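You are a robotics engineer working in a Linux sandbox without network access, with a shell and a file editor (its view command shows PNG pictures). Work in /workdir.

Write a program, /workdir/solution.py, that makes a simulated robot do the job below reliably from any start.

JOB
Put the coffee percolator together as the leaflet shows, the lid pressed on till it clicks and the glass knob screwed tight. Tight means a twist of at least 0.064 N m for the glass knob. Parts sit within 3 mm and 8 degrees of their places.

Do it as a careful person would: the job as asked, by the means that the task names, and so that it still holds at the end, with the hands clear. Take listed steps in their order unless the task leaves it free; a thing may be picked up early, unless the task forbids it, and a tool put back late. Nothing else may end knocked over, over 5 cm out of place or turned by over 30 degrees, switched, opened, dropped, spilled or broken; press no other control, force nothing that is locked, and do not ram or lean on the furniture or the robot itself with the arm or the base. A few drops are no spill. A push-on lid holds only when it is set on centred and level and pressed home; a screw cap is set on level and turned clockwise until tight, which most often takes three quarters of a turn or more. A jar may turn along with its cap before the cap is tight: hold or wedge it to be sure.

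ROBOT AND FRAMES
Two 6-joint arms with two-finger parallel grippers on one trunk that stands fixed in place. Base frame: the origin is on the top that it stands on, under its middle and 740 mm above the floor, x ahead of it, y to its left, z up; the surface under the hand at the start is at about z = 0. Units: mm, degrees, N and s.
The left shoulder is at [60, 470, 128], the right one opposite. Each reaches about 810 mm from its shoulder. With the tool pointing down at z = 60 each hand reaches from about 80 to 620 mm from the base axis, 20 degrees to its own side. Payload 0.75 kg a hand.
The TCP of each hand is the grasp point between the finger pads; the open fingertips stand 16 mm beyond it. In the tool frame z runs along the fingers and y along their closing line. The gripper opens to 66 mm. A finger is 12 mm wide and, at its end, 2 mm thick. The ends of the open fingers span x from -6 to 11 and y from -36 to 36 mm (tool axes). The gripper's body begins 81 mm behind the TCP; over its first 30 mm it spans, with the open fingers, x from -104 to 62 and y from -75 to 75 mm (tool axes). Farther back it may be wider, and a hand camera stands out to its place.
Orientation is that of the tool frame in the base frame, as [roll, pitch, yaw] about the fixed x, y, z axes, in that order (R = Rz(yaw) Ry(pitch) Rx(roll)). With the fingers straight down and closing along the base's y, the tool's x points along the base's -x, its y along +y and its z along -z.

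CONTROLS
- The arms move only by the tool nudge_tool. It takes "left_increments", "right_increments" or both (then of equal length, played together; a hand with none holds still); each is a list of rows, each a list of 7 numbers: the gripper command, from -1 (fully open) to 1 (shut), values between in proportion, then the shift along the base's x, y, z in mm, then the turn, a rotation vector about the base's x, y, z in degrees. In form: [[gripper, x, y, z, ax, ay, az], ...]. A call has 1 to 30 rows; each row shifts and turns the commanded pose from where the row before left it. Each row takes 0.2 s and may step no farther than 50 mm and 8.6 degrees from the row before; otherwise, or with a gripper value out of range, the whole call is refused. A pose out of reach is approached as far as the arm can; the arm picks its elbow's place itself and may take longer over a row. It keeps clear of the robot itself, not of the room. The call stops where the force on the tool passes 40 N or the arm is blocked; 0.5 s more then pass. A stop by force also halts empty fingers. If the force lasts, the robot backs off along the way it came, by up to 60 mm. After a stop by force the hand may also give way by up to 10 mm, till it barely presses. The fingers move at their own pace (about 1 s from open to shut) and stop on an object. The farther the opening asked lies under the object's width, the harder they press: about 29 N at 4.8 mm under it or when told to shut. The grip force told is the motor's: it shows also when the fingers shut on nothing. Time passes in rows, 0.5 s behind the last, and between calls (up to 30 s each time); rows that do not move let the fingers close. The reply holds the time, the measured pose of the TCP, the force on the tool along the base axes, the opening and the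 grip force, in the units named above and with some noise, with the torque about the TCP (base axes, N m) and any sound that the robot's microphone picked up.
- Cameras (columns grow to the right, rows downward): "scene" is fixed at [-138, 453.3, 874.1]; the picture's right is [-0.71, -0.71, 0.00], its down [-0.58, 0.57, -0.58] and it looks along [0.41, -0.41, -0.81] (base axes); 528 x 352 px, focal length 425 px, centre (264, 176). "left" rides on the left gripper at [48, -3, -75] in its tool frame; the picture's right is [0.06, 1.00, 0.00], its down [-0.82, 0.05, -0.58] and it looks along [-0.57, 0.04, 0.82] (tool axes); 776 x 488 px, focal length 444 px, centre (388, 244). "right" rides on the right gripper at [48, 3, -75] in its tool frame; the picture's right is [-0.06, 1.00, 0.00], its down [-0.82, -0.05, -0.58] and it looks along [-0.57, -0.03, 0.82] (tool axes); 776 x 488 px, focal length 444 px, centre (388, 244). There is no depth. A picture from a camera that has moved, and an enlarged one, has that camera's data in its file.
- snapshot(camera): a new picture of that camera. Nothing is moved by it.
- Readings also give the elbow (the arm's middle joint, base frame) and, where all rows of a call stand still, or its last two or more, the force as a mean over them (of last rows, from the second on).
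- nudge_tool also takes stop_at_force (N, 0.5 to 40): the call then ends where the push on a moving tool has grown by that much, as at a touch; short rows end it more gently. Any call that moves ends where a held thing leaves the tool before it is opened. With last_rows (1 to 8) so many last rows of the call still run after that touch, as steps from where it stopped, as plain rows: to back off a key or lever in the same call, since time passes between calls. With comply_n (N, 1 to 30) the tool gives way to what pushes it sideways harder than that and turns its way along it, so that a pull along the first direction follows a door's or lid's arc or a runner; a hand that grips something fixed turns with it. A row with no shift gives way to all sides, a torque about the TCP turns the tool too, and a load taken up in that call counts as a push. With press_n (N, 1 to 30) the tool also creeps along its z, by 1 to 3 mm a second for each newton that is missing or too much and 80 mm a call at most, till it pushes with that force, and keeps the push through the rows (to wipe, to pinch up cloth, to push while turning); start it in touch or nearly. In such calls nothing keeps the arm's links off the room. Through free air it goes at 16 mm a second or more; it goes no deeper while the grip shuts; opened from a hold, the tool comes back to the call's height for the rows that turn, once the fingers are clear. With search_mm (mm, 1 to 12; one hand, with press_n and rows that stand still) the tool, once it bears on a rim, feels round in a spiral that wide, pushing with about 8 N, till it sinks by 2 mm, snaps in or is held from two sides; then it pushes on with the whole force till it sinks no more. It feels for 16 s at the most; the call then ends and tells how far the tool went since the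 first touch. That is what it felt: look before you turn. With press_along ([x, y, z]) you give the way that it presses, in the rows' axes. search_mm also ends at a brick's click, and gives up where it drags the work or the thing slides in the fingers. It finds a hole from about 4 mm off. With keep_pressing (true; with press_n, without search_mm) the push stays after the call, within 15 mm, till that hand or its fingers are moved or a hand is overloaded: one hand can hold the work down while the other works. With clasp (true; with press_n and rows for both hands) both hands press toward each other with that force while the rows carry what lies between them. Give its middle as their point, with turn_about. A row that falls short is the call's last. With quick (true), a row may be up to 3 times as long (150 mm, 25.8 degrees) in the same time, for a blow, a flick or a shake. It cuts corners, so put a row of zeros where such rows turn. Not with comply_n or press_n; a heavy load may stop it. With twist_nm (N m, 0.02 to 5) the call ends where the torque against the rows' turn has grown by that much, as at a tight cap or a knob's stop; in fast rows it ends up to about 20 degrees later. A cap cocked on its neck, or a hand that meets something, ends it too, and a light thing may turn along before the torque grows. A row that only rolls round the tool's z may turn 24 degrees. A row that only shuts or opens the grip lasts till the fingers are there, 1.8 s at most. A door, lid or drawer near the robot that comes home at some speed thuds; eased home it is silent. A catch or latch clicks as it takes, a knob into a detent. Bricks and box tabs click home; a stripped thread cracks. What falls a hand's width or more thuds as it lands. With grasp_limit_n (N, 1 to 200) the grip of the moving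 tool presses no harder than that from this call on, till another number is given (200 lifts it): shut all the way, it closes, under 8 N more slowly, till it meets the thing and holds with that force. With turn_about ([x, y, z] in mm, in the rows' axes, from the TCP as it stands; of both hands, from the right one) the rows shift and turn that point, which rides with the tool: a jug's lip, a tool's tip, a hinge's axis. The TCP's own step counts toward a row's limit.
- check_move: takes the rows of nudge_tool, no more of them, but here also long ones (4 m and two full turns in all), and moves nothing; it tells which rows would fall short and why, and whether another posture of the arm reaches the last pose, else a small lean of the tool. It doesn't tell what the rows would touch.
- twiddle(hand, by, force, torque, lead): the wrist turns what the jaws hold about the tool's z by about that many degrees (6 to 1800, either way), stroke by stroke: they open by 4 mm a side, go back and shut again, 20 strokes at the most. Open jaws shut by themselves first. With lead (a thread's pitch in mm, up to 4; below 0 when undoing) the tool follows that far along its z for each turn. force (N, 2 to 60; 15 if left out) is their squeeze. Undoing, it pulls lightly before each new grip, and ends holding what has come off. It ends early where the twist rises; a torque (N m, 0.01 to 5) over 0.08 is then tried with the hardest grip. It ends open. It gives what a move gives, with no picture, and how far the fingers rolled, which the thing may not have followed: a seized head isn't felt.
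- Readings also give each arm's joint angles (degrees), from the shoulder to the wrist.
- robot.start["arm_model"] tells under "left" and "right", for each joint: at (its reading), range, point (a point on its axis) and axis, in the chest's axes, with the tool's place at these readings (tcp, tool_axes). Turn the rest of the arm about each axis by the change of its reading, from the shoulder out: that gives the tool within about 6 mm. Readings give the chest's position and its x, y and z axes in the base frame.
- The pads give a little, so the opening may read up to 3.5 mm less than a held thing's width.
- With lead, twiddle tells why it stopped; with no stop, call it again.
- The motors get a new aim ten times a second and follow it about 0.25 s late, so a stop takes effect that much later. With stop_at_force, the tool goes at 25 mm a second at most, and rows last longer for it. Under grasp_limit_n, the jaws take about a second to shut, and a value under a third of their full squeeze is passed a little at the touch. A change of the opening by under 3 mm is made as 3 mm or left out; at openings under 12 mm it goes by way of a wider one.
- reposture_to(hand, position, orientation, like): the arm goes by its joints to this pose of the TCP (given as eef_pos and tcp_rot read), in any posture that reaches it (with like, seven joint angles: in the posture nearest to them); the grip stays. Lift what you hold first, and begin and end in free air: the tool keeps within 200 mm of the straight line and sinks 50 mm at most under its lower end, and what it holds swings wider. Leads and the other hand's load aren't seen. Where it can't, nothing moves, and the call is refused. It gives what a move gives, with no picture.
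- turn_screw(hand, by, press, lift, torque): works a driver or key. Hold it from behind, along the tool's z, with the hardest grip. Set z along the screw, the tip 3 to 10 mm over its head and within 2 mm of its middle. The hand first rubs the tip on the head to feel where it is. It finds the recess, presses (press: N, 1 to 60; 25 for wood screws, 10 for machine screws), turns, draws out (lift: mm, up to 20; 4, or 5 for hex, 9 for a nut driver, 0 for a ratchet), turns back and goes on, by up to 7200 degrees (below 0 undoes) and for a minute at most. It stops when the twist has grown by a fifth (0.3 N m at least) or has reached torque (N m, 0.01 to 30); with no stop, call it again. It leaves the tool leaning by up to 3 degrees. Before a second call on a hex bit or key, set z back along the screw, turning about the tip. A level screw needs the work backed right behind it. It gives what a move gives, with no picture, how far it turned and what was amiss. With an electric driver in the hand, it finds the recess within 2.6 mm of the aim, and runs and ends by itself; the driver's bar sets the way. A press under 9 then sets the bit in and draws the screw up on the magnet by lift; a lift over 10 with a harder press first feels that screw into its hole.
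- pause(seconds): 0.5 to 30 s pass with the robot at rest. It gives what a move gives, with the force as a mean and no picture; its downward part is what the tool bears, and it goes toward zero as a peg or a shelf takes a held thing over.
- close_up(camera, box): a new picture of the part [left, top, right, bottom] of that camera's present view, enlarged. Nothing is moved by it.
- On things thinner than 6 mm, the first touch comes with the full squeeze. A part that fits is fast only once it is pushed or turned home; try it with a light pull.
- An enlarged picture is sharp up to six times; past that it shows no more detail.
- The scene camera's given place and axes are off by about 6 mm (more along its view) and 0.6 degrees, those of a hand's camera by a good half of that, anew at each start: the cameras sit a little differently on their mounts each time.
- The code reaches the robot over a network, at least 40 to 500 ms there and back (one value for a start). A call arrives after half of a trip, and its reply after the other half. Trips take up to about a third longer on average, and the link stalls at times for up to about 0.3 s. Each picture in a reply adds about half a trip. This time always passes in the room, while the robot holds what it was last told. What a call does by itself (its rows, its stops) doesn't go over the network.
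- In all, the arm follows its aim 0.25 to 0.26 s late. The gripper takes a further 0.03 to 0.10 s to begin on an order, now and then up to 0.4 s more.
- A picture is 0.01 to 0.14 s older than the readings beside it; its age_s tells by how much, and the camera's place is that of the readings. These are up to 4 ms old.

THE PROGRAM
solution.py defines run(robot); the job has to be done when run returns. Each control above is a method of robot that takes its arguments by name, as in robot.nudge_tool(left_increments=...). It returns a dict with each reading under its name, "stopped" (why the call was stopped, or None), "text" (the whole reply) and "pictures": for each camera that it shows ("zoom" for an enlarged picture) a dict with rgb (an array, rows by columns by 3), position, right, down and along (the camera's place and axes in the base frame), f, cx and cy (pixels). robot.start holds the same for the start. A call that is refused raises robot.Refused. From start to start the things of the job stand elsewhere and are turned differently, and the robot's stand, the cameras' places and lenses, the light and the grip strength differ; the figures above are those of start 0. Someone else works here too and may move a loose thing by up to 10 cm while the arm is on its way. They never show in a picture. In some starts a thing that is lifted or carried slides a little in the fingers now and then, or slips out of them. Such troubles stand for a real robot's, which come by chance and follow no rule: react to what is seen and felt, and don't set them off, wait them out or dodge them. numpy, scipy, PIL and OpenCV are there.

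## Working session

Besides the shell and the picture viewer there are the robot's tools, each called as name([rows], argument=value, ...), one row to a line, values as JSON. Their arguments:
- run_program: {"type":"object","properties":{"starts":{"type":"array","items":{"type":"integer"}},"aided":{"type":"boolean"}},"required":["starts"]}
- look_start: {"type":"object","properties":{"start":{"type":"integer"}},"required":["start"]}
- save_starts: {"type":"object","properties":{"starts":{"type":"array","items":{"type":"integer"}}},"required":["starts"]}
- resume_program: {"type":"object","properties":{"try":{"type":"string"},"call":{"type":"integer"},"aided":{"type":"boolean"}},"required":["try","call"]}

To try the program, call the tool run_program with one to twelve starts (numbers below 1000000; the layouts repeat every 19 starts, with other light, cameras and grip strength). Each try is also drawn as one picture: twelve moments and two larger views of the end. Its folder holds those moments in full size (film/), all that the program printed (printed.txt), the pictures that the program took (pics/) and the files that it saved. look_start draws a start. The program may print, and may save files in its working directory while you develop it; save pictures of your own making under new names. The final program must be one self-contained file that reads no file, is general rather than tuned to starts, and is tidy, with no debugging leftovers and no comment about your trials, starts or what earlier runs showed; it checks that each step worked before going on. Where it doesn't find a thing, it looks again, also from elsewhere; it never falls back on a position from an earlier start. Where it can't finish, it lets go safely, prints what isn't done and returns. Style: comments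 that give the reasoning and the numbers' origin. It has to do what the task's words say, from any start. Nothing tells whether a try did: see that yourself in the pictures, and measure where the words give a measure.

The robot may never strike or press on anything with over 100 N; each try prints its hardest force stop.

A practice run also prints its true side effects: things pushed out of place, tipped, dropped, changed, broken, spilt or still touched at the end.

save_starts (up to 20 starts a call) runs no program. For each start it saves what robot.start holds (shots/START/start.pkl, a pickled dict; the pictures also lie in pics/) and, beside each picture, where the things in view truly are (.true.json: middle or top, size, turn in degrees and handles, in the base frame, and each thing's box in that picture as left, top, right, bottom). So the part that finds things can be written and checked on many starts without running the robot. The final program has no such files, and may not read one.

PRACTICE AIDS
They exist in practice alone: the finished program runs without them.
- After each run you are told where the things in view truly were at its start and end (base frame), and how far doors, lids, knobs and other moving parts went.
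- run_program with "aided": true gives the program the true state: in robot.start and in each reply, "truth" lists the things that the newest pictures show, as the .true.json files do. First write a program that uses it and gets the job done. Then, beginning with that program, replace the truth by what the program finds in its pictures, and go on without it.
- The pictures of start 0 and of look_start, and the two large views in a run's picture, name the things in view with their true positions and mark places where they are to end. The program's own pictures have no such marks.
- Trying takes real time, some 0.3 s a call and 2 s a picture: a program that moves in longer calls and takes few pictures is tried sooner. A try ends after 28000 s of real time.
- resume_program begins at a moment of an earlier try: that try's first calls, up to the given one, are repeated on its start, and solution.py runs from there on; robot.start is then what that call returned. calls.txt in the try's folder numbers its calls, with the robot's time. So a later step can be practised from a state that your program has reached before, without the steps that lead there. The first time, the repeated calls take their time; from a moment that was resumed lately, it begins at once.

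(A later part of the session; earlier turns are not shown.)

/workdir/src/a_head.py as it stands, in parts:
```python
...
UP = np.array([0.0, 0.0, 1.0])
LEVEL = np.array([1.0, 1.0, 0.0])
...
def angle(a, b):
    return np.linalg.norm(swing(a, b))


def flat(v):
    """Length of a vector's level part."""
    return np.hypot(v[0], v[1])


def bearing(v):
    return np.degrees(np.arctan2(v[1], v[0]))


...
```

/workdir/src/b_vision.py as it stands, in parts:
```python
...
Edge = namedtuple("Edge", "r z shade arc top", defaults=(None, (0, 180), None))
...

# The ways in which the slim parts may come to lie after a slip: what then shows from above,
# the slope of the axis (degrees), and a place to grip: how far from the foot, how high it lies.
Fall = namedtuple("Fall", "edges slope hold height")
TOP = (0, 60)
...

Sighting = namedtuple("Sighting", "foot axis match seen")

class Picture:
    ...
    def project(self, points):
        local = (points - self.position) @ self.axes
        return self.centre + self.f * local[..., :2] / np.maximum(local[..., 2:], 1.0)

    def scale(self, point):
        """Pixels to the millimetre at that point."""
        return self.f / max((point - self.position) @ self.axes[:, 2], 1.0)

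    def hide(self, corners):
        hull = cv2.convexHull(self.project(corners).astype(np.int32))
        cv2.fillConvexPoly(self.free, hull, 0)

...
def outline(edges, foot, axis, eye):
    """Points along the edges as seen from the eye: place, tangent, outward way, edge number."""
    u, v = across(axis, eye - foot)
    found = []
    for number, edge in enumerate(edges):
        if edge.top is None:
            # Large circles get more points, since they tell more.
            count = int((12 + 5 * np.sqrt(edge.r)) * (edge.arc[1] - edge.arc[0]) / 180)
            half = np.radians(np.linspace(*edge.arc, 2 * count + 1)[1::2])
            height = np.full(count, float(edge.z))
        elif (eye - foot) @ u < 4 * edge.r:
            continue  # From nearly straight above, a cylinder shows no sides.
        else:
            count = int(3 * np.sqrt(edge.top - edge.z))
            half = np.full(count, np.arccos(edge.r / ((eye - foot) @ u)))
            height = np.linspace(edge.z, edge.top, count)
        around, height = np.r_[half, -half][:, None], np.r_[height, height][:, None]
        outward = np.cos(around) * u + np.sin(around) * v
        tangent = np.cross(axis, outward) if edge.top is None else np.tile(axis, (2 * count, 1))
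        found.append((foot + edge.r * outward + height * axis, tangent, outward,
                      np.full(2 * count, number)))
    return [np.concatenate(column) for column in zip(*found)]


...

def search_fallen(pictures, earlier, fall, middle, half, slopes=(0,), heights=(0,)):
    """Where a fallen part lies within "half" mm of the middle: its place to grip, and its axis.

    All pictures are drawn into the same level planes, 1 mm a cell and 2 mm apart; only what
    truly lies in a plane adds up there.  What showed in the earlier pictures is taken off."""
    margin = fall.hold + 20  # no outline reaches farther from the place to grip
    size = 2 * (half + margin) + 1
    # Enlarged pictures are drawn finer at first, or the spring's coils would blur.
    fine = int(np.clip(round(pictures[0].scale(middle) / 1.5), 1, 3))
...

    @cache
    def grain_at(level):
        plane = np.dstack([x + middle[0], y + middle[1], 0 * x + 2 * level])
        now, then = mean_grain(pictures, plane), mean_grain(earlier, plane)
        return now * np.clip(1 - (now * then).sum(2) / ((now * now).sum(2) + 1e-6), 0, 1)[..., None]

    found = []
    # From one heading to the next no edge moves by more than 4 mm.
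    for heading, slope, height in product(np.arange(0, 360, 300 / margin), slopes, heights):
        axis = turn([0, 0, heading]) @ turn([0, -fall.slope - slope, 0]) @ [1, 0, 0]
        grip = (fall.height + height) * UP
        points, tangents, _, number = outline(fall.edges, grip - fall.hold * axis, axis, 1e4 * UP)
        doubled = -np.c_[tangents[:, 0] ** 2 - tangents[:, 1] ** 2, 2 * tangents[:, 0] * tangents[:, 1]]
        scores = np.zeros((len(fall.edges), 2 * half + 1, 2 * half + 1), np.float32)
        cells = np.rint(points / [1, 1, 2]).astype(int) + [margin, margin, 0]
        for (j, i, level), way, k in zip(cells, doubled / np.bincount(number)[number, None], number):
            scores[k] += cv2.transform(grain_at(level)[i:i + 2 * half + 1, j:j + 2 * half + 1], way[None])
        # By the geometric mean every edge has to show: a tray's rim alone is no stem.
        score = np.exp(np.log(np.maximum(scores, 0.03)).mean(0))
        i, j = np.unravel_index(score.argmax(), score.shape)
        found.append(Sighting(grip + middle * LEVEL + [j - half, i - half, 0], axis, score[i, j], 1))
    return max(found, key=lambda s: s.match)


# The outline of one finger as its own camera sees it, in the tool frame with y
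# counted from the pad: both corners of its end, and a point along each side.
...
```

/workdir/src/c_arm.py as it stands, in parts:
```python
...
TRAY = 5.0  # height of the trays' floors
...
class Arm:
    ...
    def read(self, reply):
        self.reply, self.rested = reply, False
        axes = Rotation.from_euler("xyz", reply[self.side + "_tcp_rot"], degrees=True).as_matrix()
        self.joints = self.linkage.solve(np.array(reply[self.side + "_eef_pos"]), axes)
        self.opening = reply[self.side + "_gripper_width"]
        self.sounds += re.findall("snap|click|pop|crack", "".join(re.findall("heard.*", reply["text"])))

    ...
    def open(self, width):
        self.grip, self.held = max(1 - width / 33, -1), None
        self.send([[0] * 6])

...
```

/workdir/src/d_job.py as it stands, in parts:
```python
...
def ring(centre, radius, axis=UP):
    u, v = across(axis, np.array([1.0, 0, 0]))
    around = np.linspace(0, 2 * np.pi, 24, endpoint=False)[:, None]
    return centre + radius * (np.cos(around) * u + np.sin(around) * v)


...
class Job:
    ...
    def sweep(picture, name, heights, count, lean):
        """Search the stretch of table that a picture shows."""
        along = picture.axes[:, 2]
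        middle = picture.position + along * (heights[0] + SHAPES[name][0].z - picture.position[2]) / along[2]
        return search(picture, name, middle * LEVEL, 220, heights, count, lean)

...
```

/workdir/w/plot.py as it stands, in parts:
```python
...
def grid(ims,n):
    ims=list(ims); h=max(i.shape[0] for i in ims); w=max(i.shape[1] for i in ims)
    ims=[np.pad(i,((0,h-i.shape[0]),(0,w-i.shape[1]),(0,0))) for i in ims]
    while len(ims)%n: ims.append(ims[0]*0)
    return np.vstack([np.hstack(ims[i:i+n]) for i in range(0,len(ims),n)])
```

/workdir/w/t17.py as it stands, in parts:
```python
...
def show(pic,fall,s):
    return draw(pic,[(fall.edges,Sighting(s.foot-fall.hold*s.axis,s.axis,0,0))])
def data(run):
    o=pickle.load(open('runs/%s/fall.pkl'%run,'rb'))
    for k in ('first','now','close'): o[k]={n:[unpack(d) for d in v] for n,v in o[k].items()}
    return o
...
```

View /workdir/w/a.png

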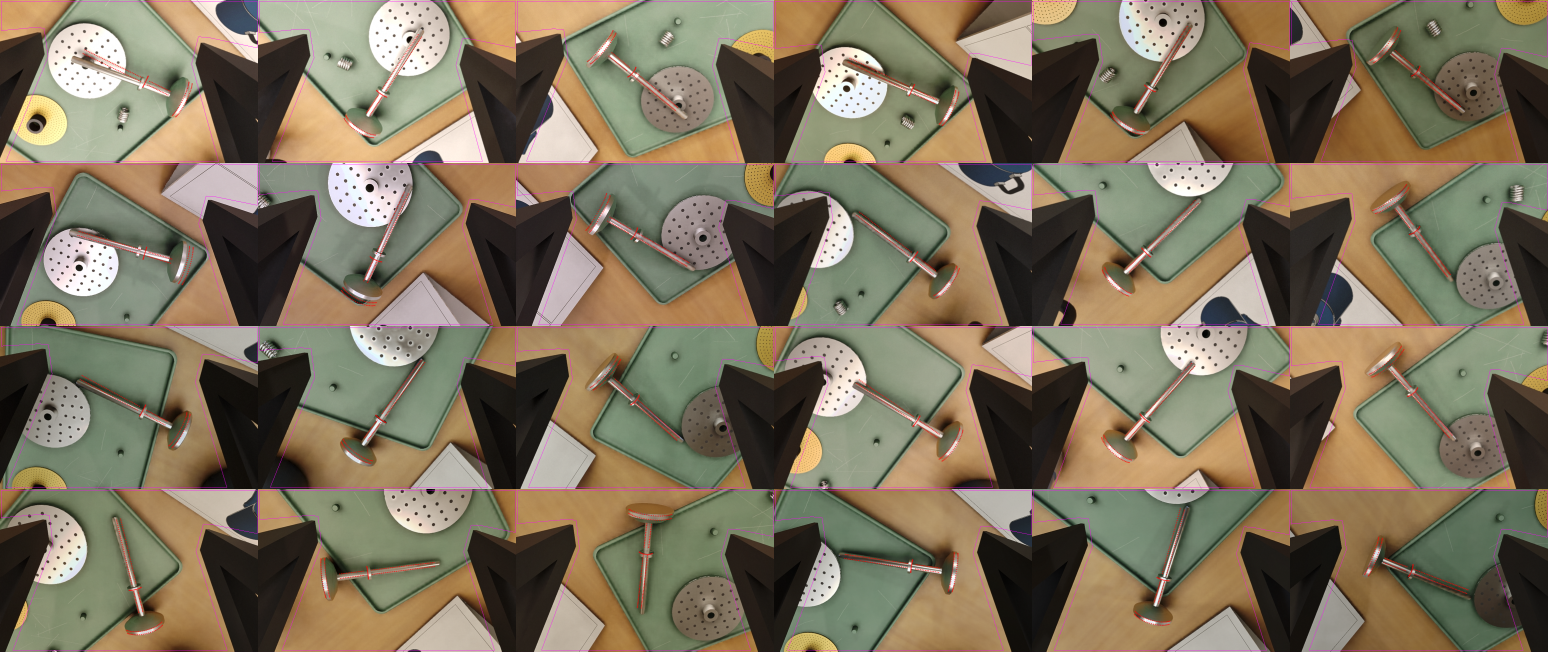

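```bash
cd /workdir; python3 - <<'EOF'
p='src/b_vision.py'; s=open(p).read()
s=s.replace("def search_fallen(pictures, earlier, fall, middle, half, slopes=(0,), heights=(0,)):","def search_fallen(pictures, earlier, fall, middle, half, headings, slopes=(0,), heights=(0,)):")
s=s.replace("""    # From one heading to the next no edge moves by more than 4 mm.
    for heading, slope, height in product(np.arange(0, 360, 300 / margin), slopes, heights):""","""    for heading, slope, height in product(headings, slopes, heights):""")
open(p,'w').write(s)
EOF
cat > w/t19.py <<'EOF'
exec(open('/workdir/w/t17.py').read().split("if __name__")[0])
H={7:117,27:107,28:111,30:108,32:89,33:90,34:92,35:53}; T={7:97,27:91,28:96,30:96,32:97,33:97,34:94,35:97}
D={k:data('031_start%d'%k) for k in H}
for r,disc in ((2.5,1),(3.5,1),(4,1),(4,2)):
    e=[Edge(25,0,arc=TOP),Edge(25,4,arc=TOP),Edge(8.8,48.5,arc=TOP)] if disc==1 else [Edge(25,1,arc=(0,90)),Edge(8.8,48.5,arc=(0,90))]
    fall=Fall(e+[Edge(r,17,top=44),Edge(r,54,top=92),Edge(r,94,top=131)],-7,80,16)
    print(r,disc)
    for k,o in D.items():
        t=time.time(); tr=o['truth']['stem']
        f=search_fallen(o['close']['stem'],[],fall,tr,25,H[k]+np.arange(-6,7,1.5),(-4,-2,0,2,4,6,8),range(-6,17,2))
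        print('  ',k,f.foot-tr,'dz %.1f'%(f.foot[2]-tr[2]+12.5*np.sin(np.radians(T[k]-90))),'slope err %.0f'%(angle(f.axis,UP)-T[k]),round(bearing(f.axis)),'%.2f'%f.match,'%.0fs'%(time.time()-t))
EOF
python3 w/t19.py
```

```text
2.5 1
   7 [-6. 24. -1.] dz 0.5 slope err -2 119 0.25 5s
   27 [-4. 17.  1.] dz 1.2 slope err -2 110 0.28 5s
   28 [-12.  12.   1.] dz 2.3 slope err -3 112 0.26 5s
   30 [-9. 15. -3.] dz -1.7 slope err 1 108 0.25 5s
   32 [-4. 14. -7.] dz -5.5 slope err -0 89 0.28 5s
   33 [ 3. 15. -7.] dz -5.5 slope err -2 92 0.29 5s
   34 [-7.  9. -1.] dz -0.1 slope err -1 95 0.26 5s
   35 [6. 8. 1.] dz 2.5 slope err -2 53 0.27 5s
3.5 1
   7 [-6. 24. -1.] dz 0.5 slope err -2 119 0.24 5s
   27 [-4. 17.  1.] dz 1.2 slope err -2 112 0.26 5s
   28 [-11.  11.  -1.] dz 0.3 slope err -1 112 0.24 6s
   30 [-10.  16.   1.] dz 2.3 slope err -3 108 0.23 5s
   32 [-4. 14. -7.] dz -5.5 slope err -0 89 0.27 5s
   33 [ 3. 15. -7.] dz -5.5 slope err -2 92 0.27 5s
   34 [-7.  9. -1.] dz -0.1 slope err -1 95 0.23 4s
   35 [6. 8. 1.] dz 2.5 slope err -2 53 0.26 4s
4 1
   7 [-6. 23. -3.] dz -1.5 slope err 0 119 0.22 5s
   27 [-4. 17.  1.] dz 1.2 slope err -2 112 0.24 5s
   28 [-12.  11.  -1.] dz 0.3 slope err -1 112 0.23 5s
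   30 [-11.  14.  -3.] dz -1.7 slope err 1 110 0.22 5s
   32 [-4. 14. -7.] dz -5.5 slope err -0 89 0.26 5s
   33 [ 3. 15. -7.] dz -5.5 slope err -2 92 0.26 5s
   34 [-8.  8. -3.] dz -2.1 slope err 1 96 0.22 5s
   35 [5. 9. 1.] dz 2.5 slope err -2 54 0.24 5s
4 2
   7 [-4. 24.  1.] dz 2.5 slope err -4 117 0.23 5s
   27 [-5. 20.  1.] dz 1.2 slope err -2 112 0.23 5s
   28 [-13.  13.  -1.] dz 0.3 slope err 1 112 0.23 5s
   30 [-10.  14.  -1.] dz 0.3 slope err -1 108 0.23 5s
   32 [-4. 15. -5.] dz -3.5 slope err -4 89 0.27 5s
   33 [ 2. 15. -5.] dz -3.5 slope err -4 93 0.26 5s
   34 [-8. 11. -3.] dz -2.1 slope err 1 96 0.23 5s
   35 [4. 7. 1.] dz 2.5 slope err -2 54 0.23 5s
```

```bash
cd /workdir; python3 - <<'EOF'
p='src/b_vision.py'; s=open(p).read()
s=s.replace('''        grip = (fall.height + height) * UP
        points, tangents, _, number = outline(fall.edges, grip - fall.hold * axis, axis, 1e4 * UP)
''','''        grip = (floor + fall.height + fall.hold * axis[2]) * UP
        points, tangents, _, number = outline(fall.edges, grip - fall.hold * axis, axis, 1e4 * UP)
''').replace("for heading, slope, height in product(headings, slopes, heights):","for heading, slope, floor in product(headings, slopes, floors):").replace("slopes=(0,), heights=(0,)):","slopes=(0,), floors=(3,)):")
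open(p,'w').write(s)
EOF
cat > w/t20.py <<'EOF'
exec(open('/workdir/w/t17.py').read().split("if __name__")[0])
RUNS={'029_start0':99,'029_start2':180,'029_start3':99,'029_start4':140,'031_start7':99,'031_start27':99,'031_start28':99,'031_start32':140,'031_start33':99,'031_start34':180,'031_start35':140}
HALF=(0,90)
K=[Fall([Edge(12.7,0,arc=HALF),Edge(12.7,1,top=5),Edge(18,6,arc=HALF),Edge(16,12,top=23),Edge(9,32,arc=(60,120))],-9,16,19),
   Fall([Edge(12.7,0),Edge(18,6),Edge(16,12,top=23),Edge(16,24,arc=(0,70))],-50,16,29.5),
   Fall([Edge(12.7,0),Edge(18,6)],-90,16,32)]
if len(sys.argv)>1: exec(open(sys.argv[1]).read())
tiles=[]
for run,tilt in RUNS.items():
    o=data(run); tr=o['truth']['knob']; res=[]
    for fall in K:
        f=search_fallen(o['close']['knob'],[],fall,tr,30,np.arange(0,360,8),(0,),(0,5)); res.append(f)
    k=int(np.argmax([f.match for f in res])); f=res[k]
    print(run,tilt,np.array([f.match for f in res]),'->',90-K[k].slope,f.foot-tr,round(bearing(f.axis)))
    k=[99,140,180].index(tilt)
    for p in (o['close']['knob']*2)[:3]:
        im=show(p,K[k],res[k]); c=p.project(res[k].foot).astype(int); r=int(32*p.scale(tr)); 
        im=cv2.getRectSubPix(im,(2*r,2*r),(float(c[0]),float(c[1]))); tiles.append(cv2.resize(im,(256,256)))
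cv2.imwrite('w/a.png',grid(tiles,6))
EOF
python3 w/t20.py
```

```text
029_start0 99 [0.09 0.12 0.14] -> 180 [-3.  1.  0.] 0
029_start2 180 [0.08 0.17 0.38] -> 180 [0. 4. 0.] 40
029_start3 99 [0.08 0.12 0.12] -> 140 [-1.   -6.    1.24] -16
029_start4 140 [0.07 0.18 0.18] -> 180 [-2. -9. -1.] 72
031_start7 99 [0.1  0.12 0.13] -> 180 [3.   4.   1.18] 8
031_start27 99 [0.11 0.15 0.15] -> 180 [-6.   -6.   -0.68] 24
031_start28 99 [0.11 0.14 0.15] -> 180 [-3.  3. -5.] 80
031_start32 140 [0.09 0.2  0.21] -> 180 [-4.  5. -1.] 32
031_start33 99 [0.11 0.15 0.17] -> 180 [ 2. -1. -5.] 8
031_start34 180 [0.08 0.18 0.41] -> 180 [-13.  -4.   0.] 0
031_start35 140 [0.09 0.2  0.25] -> 180 [-10.   6.  -1.] 0
```

View /workdir/w/a.png

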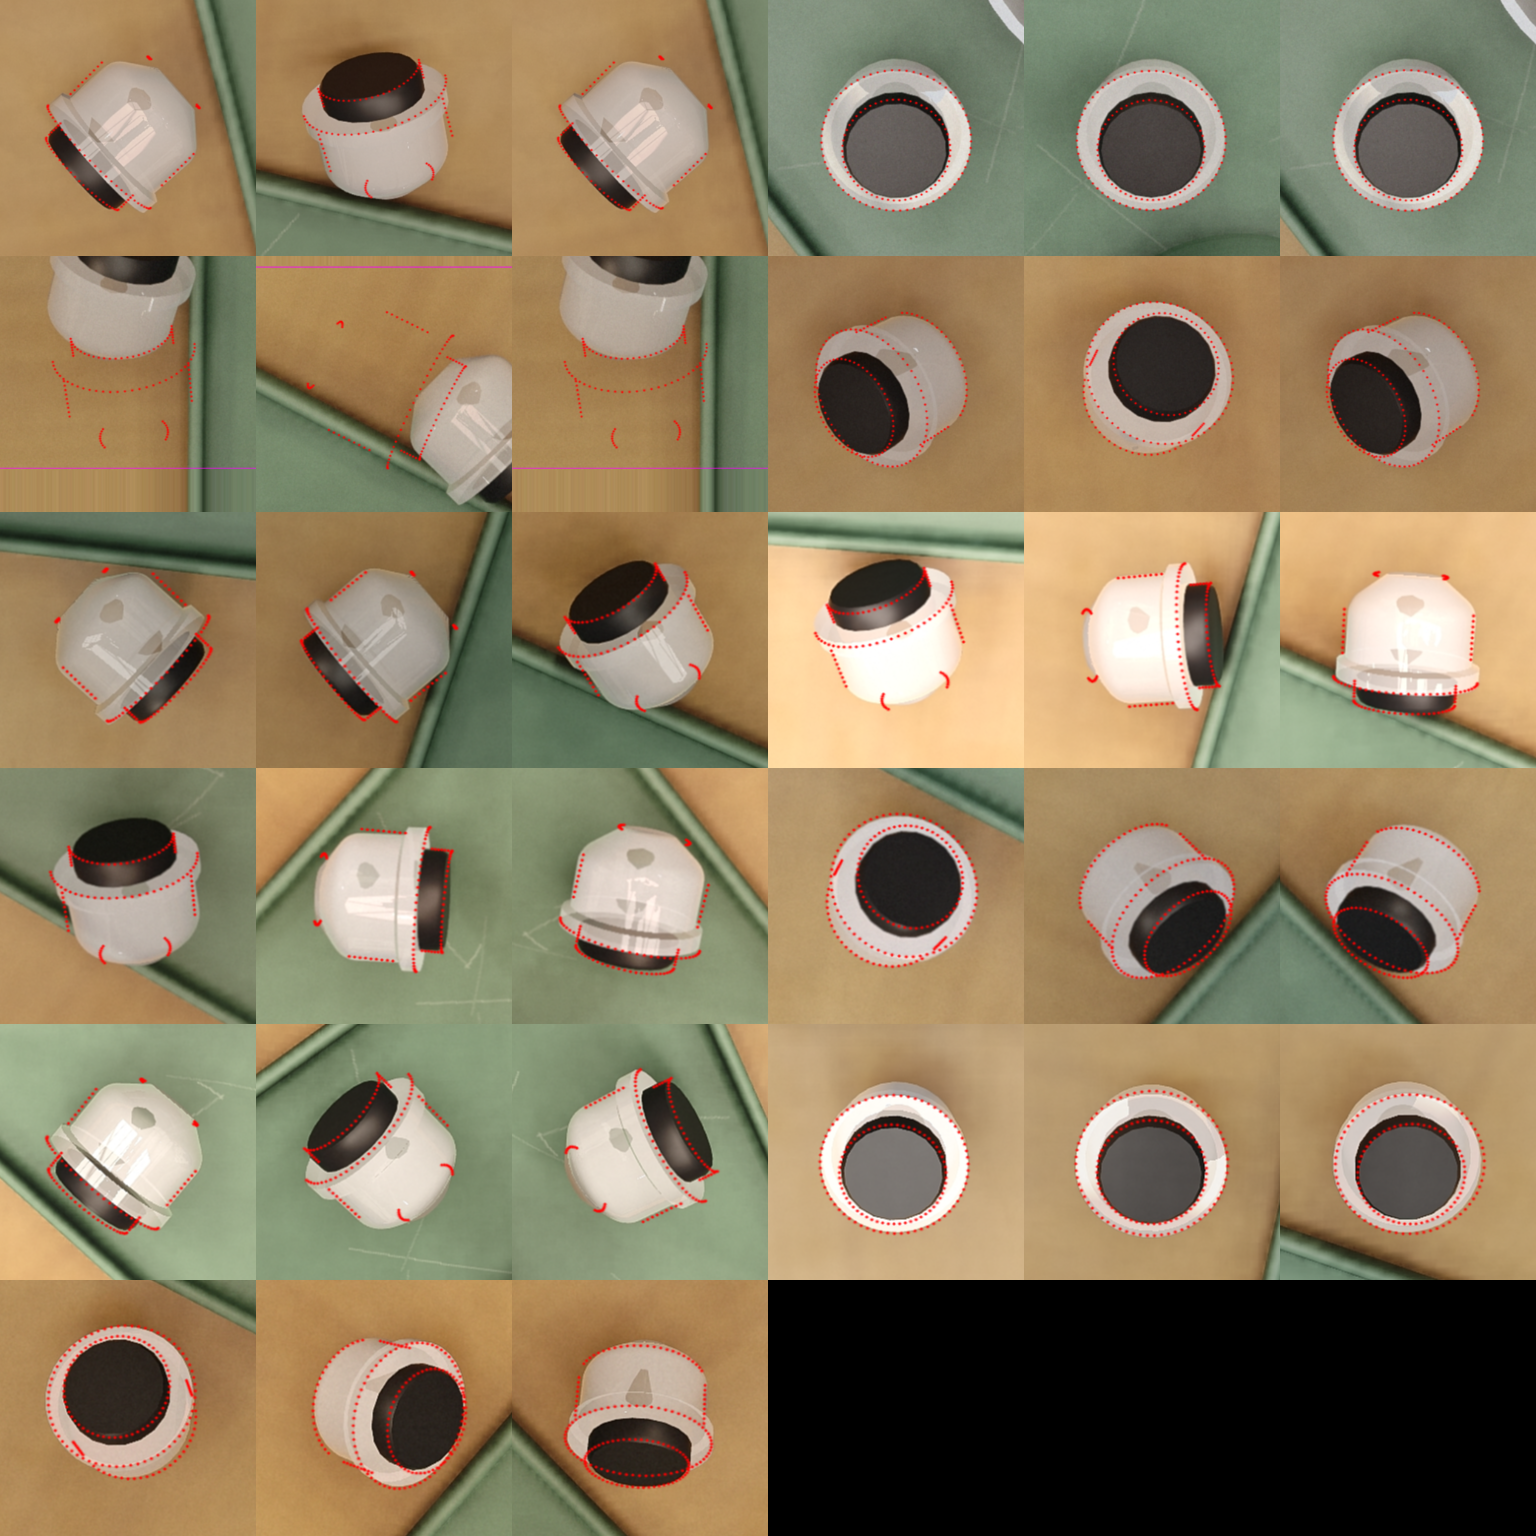

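```bash
cd /workdir; cat > w/k1.py <<'EOF'
K[0]=Fall([Edge(12.7,0,arc=HALF),Edge(12.7,6,arc=(30,90)),Edge(12.7,1,top=5),Edge(16,12,top=23),Edge(12,29,arc=(0,80))],-9,16,19)
K[1]=Fall([Edge(12.7,0,arc=(90,180)),Edge(12.7,6,arc=HALF),Edge(18,6),Edge(16,12,top=23),Edge(16,24,arc=(0,70))],-50,16,29.5)
EOF
cat > w/k2.py <<'EOF'
K[0]=Fall([Edge(12.7,0,arc=HALF),Edge(12.7,6,arc=HALF),Edge(12.7,1,top=5),Edge(16,12,top=23),Edge(18,8,arc=HALF)],-9,16,19)
K[1]=Fall([Edge(12.7,0,arc=(70,180)),Edge(12.7,6,arc=HALF),Edge(18,6,arc=(70,180)),Edge(16,12,top=23),Edge(16,24,arc=(0,70))],-50,16,29.5)
EOF
python3 w/t20.py w/k1.py; echo; python3 w/t20.py w/k2.py
cat > w/t21.py <<'EOF'
exec(open('/workdir/w/t17.py').read().split("if __name__")[0])
F=[Fall([Edge(7.5,2,top=14),*(Edge(7,z,arc=TOP) for z in (0,5,11,16))],0,8,7.5),
   Fall([Edge(7.5,2,top=14),*(Edge(7,z,arc=TOP) for z in (2,8,14))],0,8,7.5),
   Fall([Edge(8,2,top=14),*(Edge(6,z,arc=(0,70)) for z in (-.5,8,16.5))],0,8,7.5)]
for run in sorted(glob.glob('runs/0[23][91]_*')):
    if not os.path.exists(run+'/fall.pkl'): continue
    o=data(run[5:])
    if 'spring' not in o['arm']: continue
    tr=o['truth']['spring']; hm=o['home']['spring']
    for p in o['now']['left']: p.hide(np.r_[ring(o['truth']['stem'],70 if '031' in run else 30),ring(o['truth']['stem']*LEVEL,70 if '031' in run else 30)])
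    for p in o['first']['left']: p.hide(np.r_[ring(hm,12),ring(hm+16*UP,12)])
    line=run[5:]
    for fall in F:
        s=search_fallen(o['now']['left'],o['first']['left'],fall,hm,120,range(0,180,12))
        f=search_fallen(o['close']['spring'],[],fall,tr,50,range(0,180,6),(0,),(0,5))
        line+=' | %4.0f %.2f f %3.0f z%.0f %4.0f %.2f'%(flat(s.foot-tr),s.match,flat(f.foot-tr),f.foot[2],bearing(f.axis),f.match)
    print(line)
EOF
sed -i '1s/^/import os\n/' w/t21.py; python3 w/t21.py
```

```text
029_start0 99 [0.12 0.12 0.14] -> 180 [-3.  1.  0.] 0
029_start2 180 [0.1  0.15 0.38] -> 180 [0. 4. 0.] 40
029_start3 99 [0.11 0.11 0.12] -> 180 [-2. -5.  0.] 80
029_start4 140 [0.09 0.2  0.18] -> 140 [ 1.   -1.    0.24] 64
031_start7 99 [0.13 0.12 0.13] -> 180 [3.   4.   1.18] 8
031_start27 99 [0.14 0.15 0.15] -> 180 [-6.   -6.   -0.68] 24
031_start28 99 [0.14 0.14 0.15] -> 180 [-3.  3. -5.] 80
031_start32 140 [0.1  0.22 0.21] -> 140 [-5.    2.    0.24] -96
031_start33 99 [0.14 0.16 0.17] -> 180 [ 2. -1. -5.] 8
031_start34 180 [0.11 0.16 0.41] -> 180 [-13.  -4.   0.] 0
031_start35 140 [0.1  0.22 0.25] -> 180 [-10.   6.  -1.] 0

029_start0 99 [0.12 0.12 0.14] -> 180 [-3.  1.  0.] 0
029_start2 180 [0.08 0.15 0.38] -> 180 [0. 4. 0.] 40
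029_start3 99 [0.11 0.11 0.12] -> 180 [-2. -5.  0.] 80
029_start4 140 [0.08 0.2  0.18] -> 140 [ 1.   -1.    0.24] 64
031_start7 99 [0.12 0.12 0.13] -> 180 [3.   4.   1.18] 8
031_start27 99 [0.12 0.16 0.15] -> 140 [-6.   -3.    0.56] 104
031_start28 99 [0.12 0.15 0.15] -> 180 [-3.  3. -5.] 80
031_start32 140 [0.12 0.22 0.21] -> 140 [-5.    2.    0.24] -96
031_start33 99 [0.11 0.16 0.17] -> 180 [ 2. -1. -5.] 8
031_start34 180 [0.1  0.16 0.41] -> 180 [-13.  -4.   0.] 0
031_start35 140 [0.12 0.22 0.25] -> 180 [-10.   6.  -1.] 0
029_start0 |    7 0.15 f   6 z8   84 0.23 |    8 0.15 f   6 z8   78 0.24 |    6 0.19 f   6 z8   78 0.25
029_start2 |    6 0.14 f   4 z8   18 0.24 |    7 0.16 f   4 z8   18 0.25 |    7 0.24 f   5 z8   12 0.24
029_start3 |   11 0.19 f  10 z8   18 0.23 |   10 0.20 f  11 z8   18 0.25 |    9 0.22 f  10 z8   12 0.23
029_start4 |    1 0.21 f   1 z8   24 0.21 |    2 0.20 f   1 z8   24 0.23 |    3 0.20 f   1 z8   30 0.21
029_start5 |    4 0.11 f   1 z8    6 0.21 |    2 0.11 f   1 z12    6 0.22 |    2 0.15 f   1 z8    0 0.22
029_start6 |   10 0.13 f   6 z8   36 0.23 |   13 0.13 f   6 z8   36 0.24 |    7 0.14 f   6 z8   30 0.23
031_start27 |  102 0.09 f   4 z8   24 0.23 |  100 0.11 f   4 z12   24 0.25 |  103 0.07 f   7 z8   30 0.23
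031_start30 |    5 0.13 f   4 z8  174 0.20 |    4 0.14 f   4 z12  174 0.21 |    5 0.16 f   5 z8  168 0.20
031_start32 |    6 0.24 f   6 z8   66 0.23 |    9 0.24 f   5 z8   66 0.23 |   10 0.25 f   6 z8   60 0.24
031_start33 |    6 0.12 f   3 z8  174 0.23 |    3 0.12 f   2 z12  174 0.24 |    6 0.14 f   2 z8  168 0.22
031_start34 |    6 0.23 f   3 z8   48 0.25 |    7 0.23 f   5 z12   42 0.26 |    6 0.23 f   3 z8   48 0.26
031_start35 |    7 0.14 f   2 z8    6 0.22 |    5 0.15 f   4 z12    6 0.24 |    5 0.21 f   3 z8    0 0.22
031_start7 |    5 0.15 f   6 z8   18 0.23 |    7 0.17 f   6 z12   18 0.25 |    7 0.23 f   6 z8   12 0.22
```

```bash
cd /workdir; python3 - <<'EOF'
p='src/b_vision.py'; s=open(p).read()
a=s.index('# The ways in which the slim parts'); b=s.index('Sighting = namedtuple')
s=s[:a]+'''# The ways in which the slim parts come to lie if they fall over: the edges that then show from
# above, the axis' slope in degrees, the foot's height, how far from the foot the part is gripped,
# and what a true sighting scores.  The knob rests on its side, its bevel or its head.
Fall = namedtuple("Fall", "edges slope height hold score")
TOP, UPPER = (0, 60), (0, 90)
FALLS = {
    "stem": [Fall([Edge(25, 0, arc=TOP), Edge(25, 4, arc=TOP), Edge(8.8, 48.5, arc=TOP),
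                   Edge(3, 17, top=44), Edge(3, 54, top=92), Edge(3, 94, top=131)], -8, 25, 80, 0.25)],
    "spring": [Fall([Edge(7.5, 2, top=14), *(Edge(7, z, arc=TOP) for z in (2, 8, 14))], 0, 7.5, 8, 0.25)],
    "knob": [Fall([Edge(12.7, 0, arc=UPPER), Edge(12.7, 6, arc=(30, 90)), Edge(12.7, 1, top=5),
                   Edge(16, 12, top=23), Edge(12, 29, arc=(0, 80))], -9, 19, 17, 0.14),
             Fall([Edge(12.7, 0, arc=(90, 180)), Edge(12.7, 6, arc=UPPER), Edge(18, 6),
                   Edge(16, 12, top=23), Edge(16, 24, arc=(0, 70))], -50, 29.5, 17, 0.22),
             Fall([Edge(12.7, 0), Edge(18, 6)], -90, 32, 17, 0.36)],
}

'''+s[b:]
s=s.replace('''def search_fallen(pictures, earlier, fall, middle, half, headings, slopes=(0,), floors=(3,)):
    """Where a fallen part lies within "half" mm of the middle: its place to grip, and its axis.
''','''def search_fallen(pictures, earlier, fall, middle, half, heading=None):
    """A fallen part's place to grip, within "half" mm of the middle, and its axis; finer if the heading is known.
''')
s=s.replace('''    found = []
    for heading, slope, floor in product(headings, slopes, floors):
''','''    # From one heading to the next no edge moves by over 4 mm.  It may lie on other things.
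    step, found = 300 / margin, []
    poses = (product(np.arange(0, 360, step), [0], [3]) if heading is None else
             product(heading + step * np.arange(-2, 2.1, 0.5), range(-2, 9, 2), (0, 2.5, 5, 8)))
    for heading, slope, floor in poses:
''')
s=s.replace("axis, score[i, j], 1))","axis,\n                              score[i, j] / fall.score, 1))")
s=s.replace('''# The outline of one finger''','''def measure_fallen(pictures, name, spot):
    """The way of lying that suits enlarged pictures of this spot best, and the sighting for it."""
    found = []
    for fall in FALLS[name]:
        rough = search_fallen(pictures, [], fall, spot, 35)
        found.append((fall, search_fallen(pictures, [], fall, rough.foot, 8, bearing(rough.axis))))
    return max(found, key=lambda pair: pair[1].match)


# The outline of one finger''')
open(p,'w').write(s)
EOF
cat > w/t22.py <<'EOF'
import os
exec(open('/workdir/w/t17.py').read().split("if __name__")[0])
runs=[r for r in sorted(glob.glob('runs/0[23][91]_*')) if os.path.exists(r+'/fall.pkl')][int(sys.argv[1])::2]
for run in runs:
    o=data(run[5:]); tl={m[0].split()[1]:int(m[1]) for m in re.findall(r"'name': '([a-z ]+)'.*?'tilt': (\d+)",open(run+'/log.txt').read())}
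    for at in o['close']:
        line='%s at %s(%s):'%(run[5:],at,tl.get(at))
        for name in FALLS:
            fall,f=measure_fallen(o['close'][at],name,o['truth'][at])
            line+='  %s %.2f'%(name,f.match)+(' [tilt %.0f dz %.0f off %.0f]'%(angle(f.axis,UP),f.foot[2]-o['truth'][at][2],flat(f.foot-o['truth'][at])) if name==at else '')
        up=[max([s.match for s in Job.sweep(p,at,[TRAY],5,.5)],default=0) for p in o['close'][at]]
        print(line,'upright',np.array(up),flush=True)
EOF
(python3 w/t22.py 0 > w/o0.txt &  python3 w/t22.py 1 > w/o1.txt; wait); cat w/o0.txt w/o1.txt | sort -k3,3 | cut -c1-150
```

```text
029_start4 at knob(140):  stem 0.22  spring 0.35  knob 0.89 [tilt 142 dz -1 off 2] upright [0.14 0.32]
031_start32 at knob(140):  stem 0.50  spring 0.64  knob 1.03 [tilt 142 dz -1 off 5] upright [0.32 0.44 0.32]
031_start35 at knob(140):  stem 0.47  spring 0.66  knob 1.05 [tilt 140 dz -1 off 4] upright [0.4  0.33 0.35]
029_start2 at knob(180):  stem 0.46  spring 0.66  knob 1.09 [tilt 176 dz -3 off 4] upright [0.34 0.33]
031_start34 at knob(180):  stem 0.88  spring 0.66  knob 1.16 [tilt 178 dz -1 off 14] upright [0.51 0.46 0.46]
029_start0 at knob(99):  stem 0.47  spring 0.65  knob 0.94 [tilt 97 dz 3 off 4] upright [0.18 0.29]
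029_start3 at knob(99):  stem 0.46  spring 0.63  knob 0.81 [tilt 101 dz -0 off 6] upright [0.23 0.29]
031_start28 at knob(99):  stem 0.62  spring 0.63  knob 1.03 [tilt 101 dz -0 off 4] upright [0.21 0.34 0.3 ]
031_start33 at knob(99):  stem 0.73  spring 0.75  knob 1.05 [tilt 101 dz 3 off 1] upright [0.25 0.21 0.31]
031_start27 at knob(None):  stem 0.67  spring 0.65  knob 1.09 [tilt 99 dz -0 off 9] upright [0.21 0.21 0.29]
031_start7 at knob(None):  stem 0.55  spring 0.63  knob 0.97 [tilt 101 dz 1 off 5] upright [0.29 0.22 0.23]
029_start0 at spring(90):  stem 0.36  spring 0.95 [tilt 92 dz -5 off 6]  knob 1.02 upright [0.4  0.37]
029_start2 at spring(90):  stem 0.59  spring 0.98 [tilt 84 dz -4 off 4]  knob 0.56 upright [0.38 0.45]
029_start3 at spring(90):  stem 0.50  spring 1.01 [tilt 86 dz -1 off 9]  knob 0.66 upright [0.39 0.39]
029_start4 at spring(90):  stem 0.42  spring 0.93 [tilt 90 dz -4 off 2]  knob 0.55 upright [0.43 0.4 ]
029_start5 at spring(90):  stem 0.48  spring 0.93 [tilt 82 dz -1 off 2]  knob 0.56 upright [0.48 0.43]
029_start6 at spring(90):  stem 0.65  spring 0.99 [tilt 90 dz -4 off 6]  knob 0.75 upright [0.46 0.42]
031_start27 at spring(90):  stem 0.49  spring 1.04 [tilt 84 dz -1 off 4]  knob 0.57 upright [0.38 0.31 0.38]
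031_start30 at spring(90):  stem 0.47  spring 0.87 [tilt 84 dz -1 off 5]  knob 0.55 upright [0.44 0.4  0.37]
031_start32 at spring(90):  stem 0.31  spring 0.93 [tilt 90 dz -4 off 6]  knob 0.54 upright [0.38 0.34 0.32]
031_start33 at spring(90):  stem 0.41  spring 1.01 [tilt 92 dz -2 off 3]  knob 0.80 upright [0.33 0.29 0.35]
031_start34 at spring(90):  stem 0.79  spring 1.09 [tilt 92 dz -2 off 5]  knob 0.76 upright [0.36 0.32 0.41]
031_start35 at spring(90):  stem 0.89  spring 0.96 [tilt 92 dz 0 off 4]  knob 0.78 upright [0.32 0.35 0.41]
031_start7 at spring(90):  stem 0.79  spring 1.00 [tilt 82 dz -1 off 6]  knob 0.79 upright [0.3  0.29 0.37]
029_start0 at stem(0):  stem 0.67 [tilt 98 dz -54 off 31]  spring 0.68  knob 1.00 upright [0.88 0.88]
029_start2 at stem(0):  stem 0.65 [tilt 90 dz -48 off 42]  spring 0.71  knob 1.01 upright [0.88 0.81]
029_start3 at stem(0):  stem 0.77 [tilt 100 dz -62 off 37]  spring 0.70  knob 1.03 upright [0.9 0.9]
029_start4 at stem(0):  stem 0.79 [tilt 100 dz -59 off 41]  spring 0.72  knob 0.94 upright [0.9  0.87]
029_start5 at stem(0):  stem 0.72 [tilt 98 dz -54 off 35]  spring 0.72  knob 0.96 upright [0.9 0.9]
029_start6 at stem(0):  stem 0.50 [tilt 98 dz -59 off 46]  spring 0.68  knob 1.00 upright [0.89 0.86]
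031_start27 at stem(91):  stem 1.13 [tilt 90 dz 1 off 17]  spring 0.83  knob 0.74 upright [0.42 0.3  0.29]
031_start34 at stem(94):  stem 0.96 [tilt 92 dz 1 off 12]  spring 0.79  knob 0.84 upright [0.38 0.31 0.33]
031_start28 at stem(96):  stem 1.01 [tilt 96 dz -1 off 16]  spring 0.84  knob 0.88 upright [0.27 0.27 0.22]
031_start30 at stem(96):  stem 0.98 [tilt 94 dz 1 off 19]  spring 0.87  knob 0.82 upright [0.29 0.3  0.24]
031_start32 at stem(97):  stem 1.08 [tilt 96 dz -0 off 15]  spring 0.81  knob 0.88 upright [0.31 0.24 0.28]
031_start33 at stem(97):  stem 1.01 [tilt 96 dz -0 off 14]  spring 0.79  knob 0.82 upright [0.27 0.25 0.42]
031_start35 at stem(97):  stem 1.05 [tilt 96 dz -0 off 9]  spring 0.86  knob 0.86 upright [0.26 0.22 0.27]
031_start7 at stem(97):  stem 0.77 [tilt 98 dz -1 off 29]  spring 0.80  knob 0.77 upright [0.29 0.23 0.22]
```

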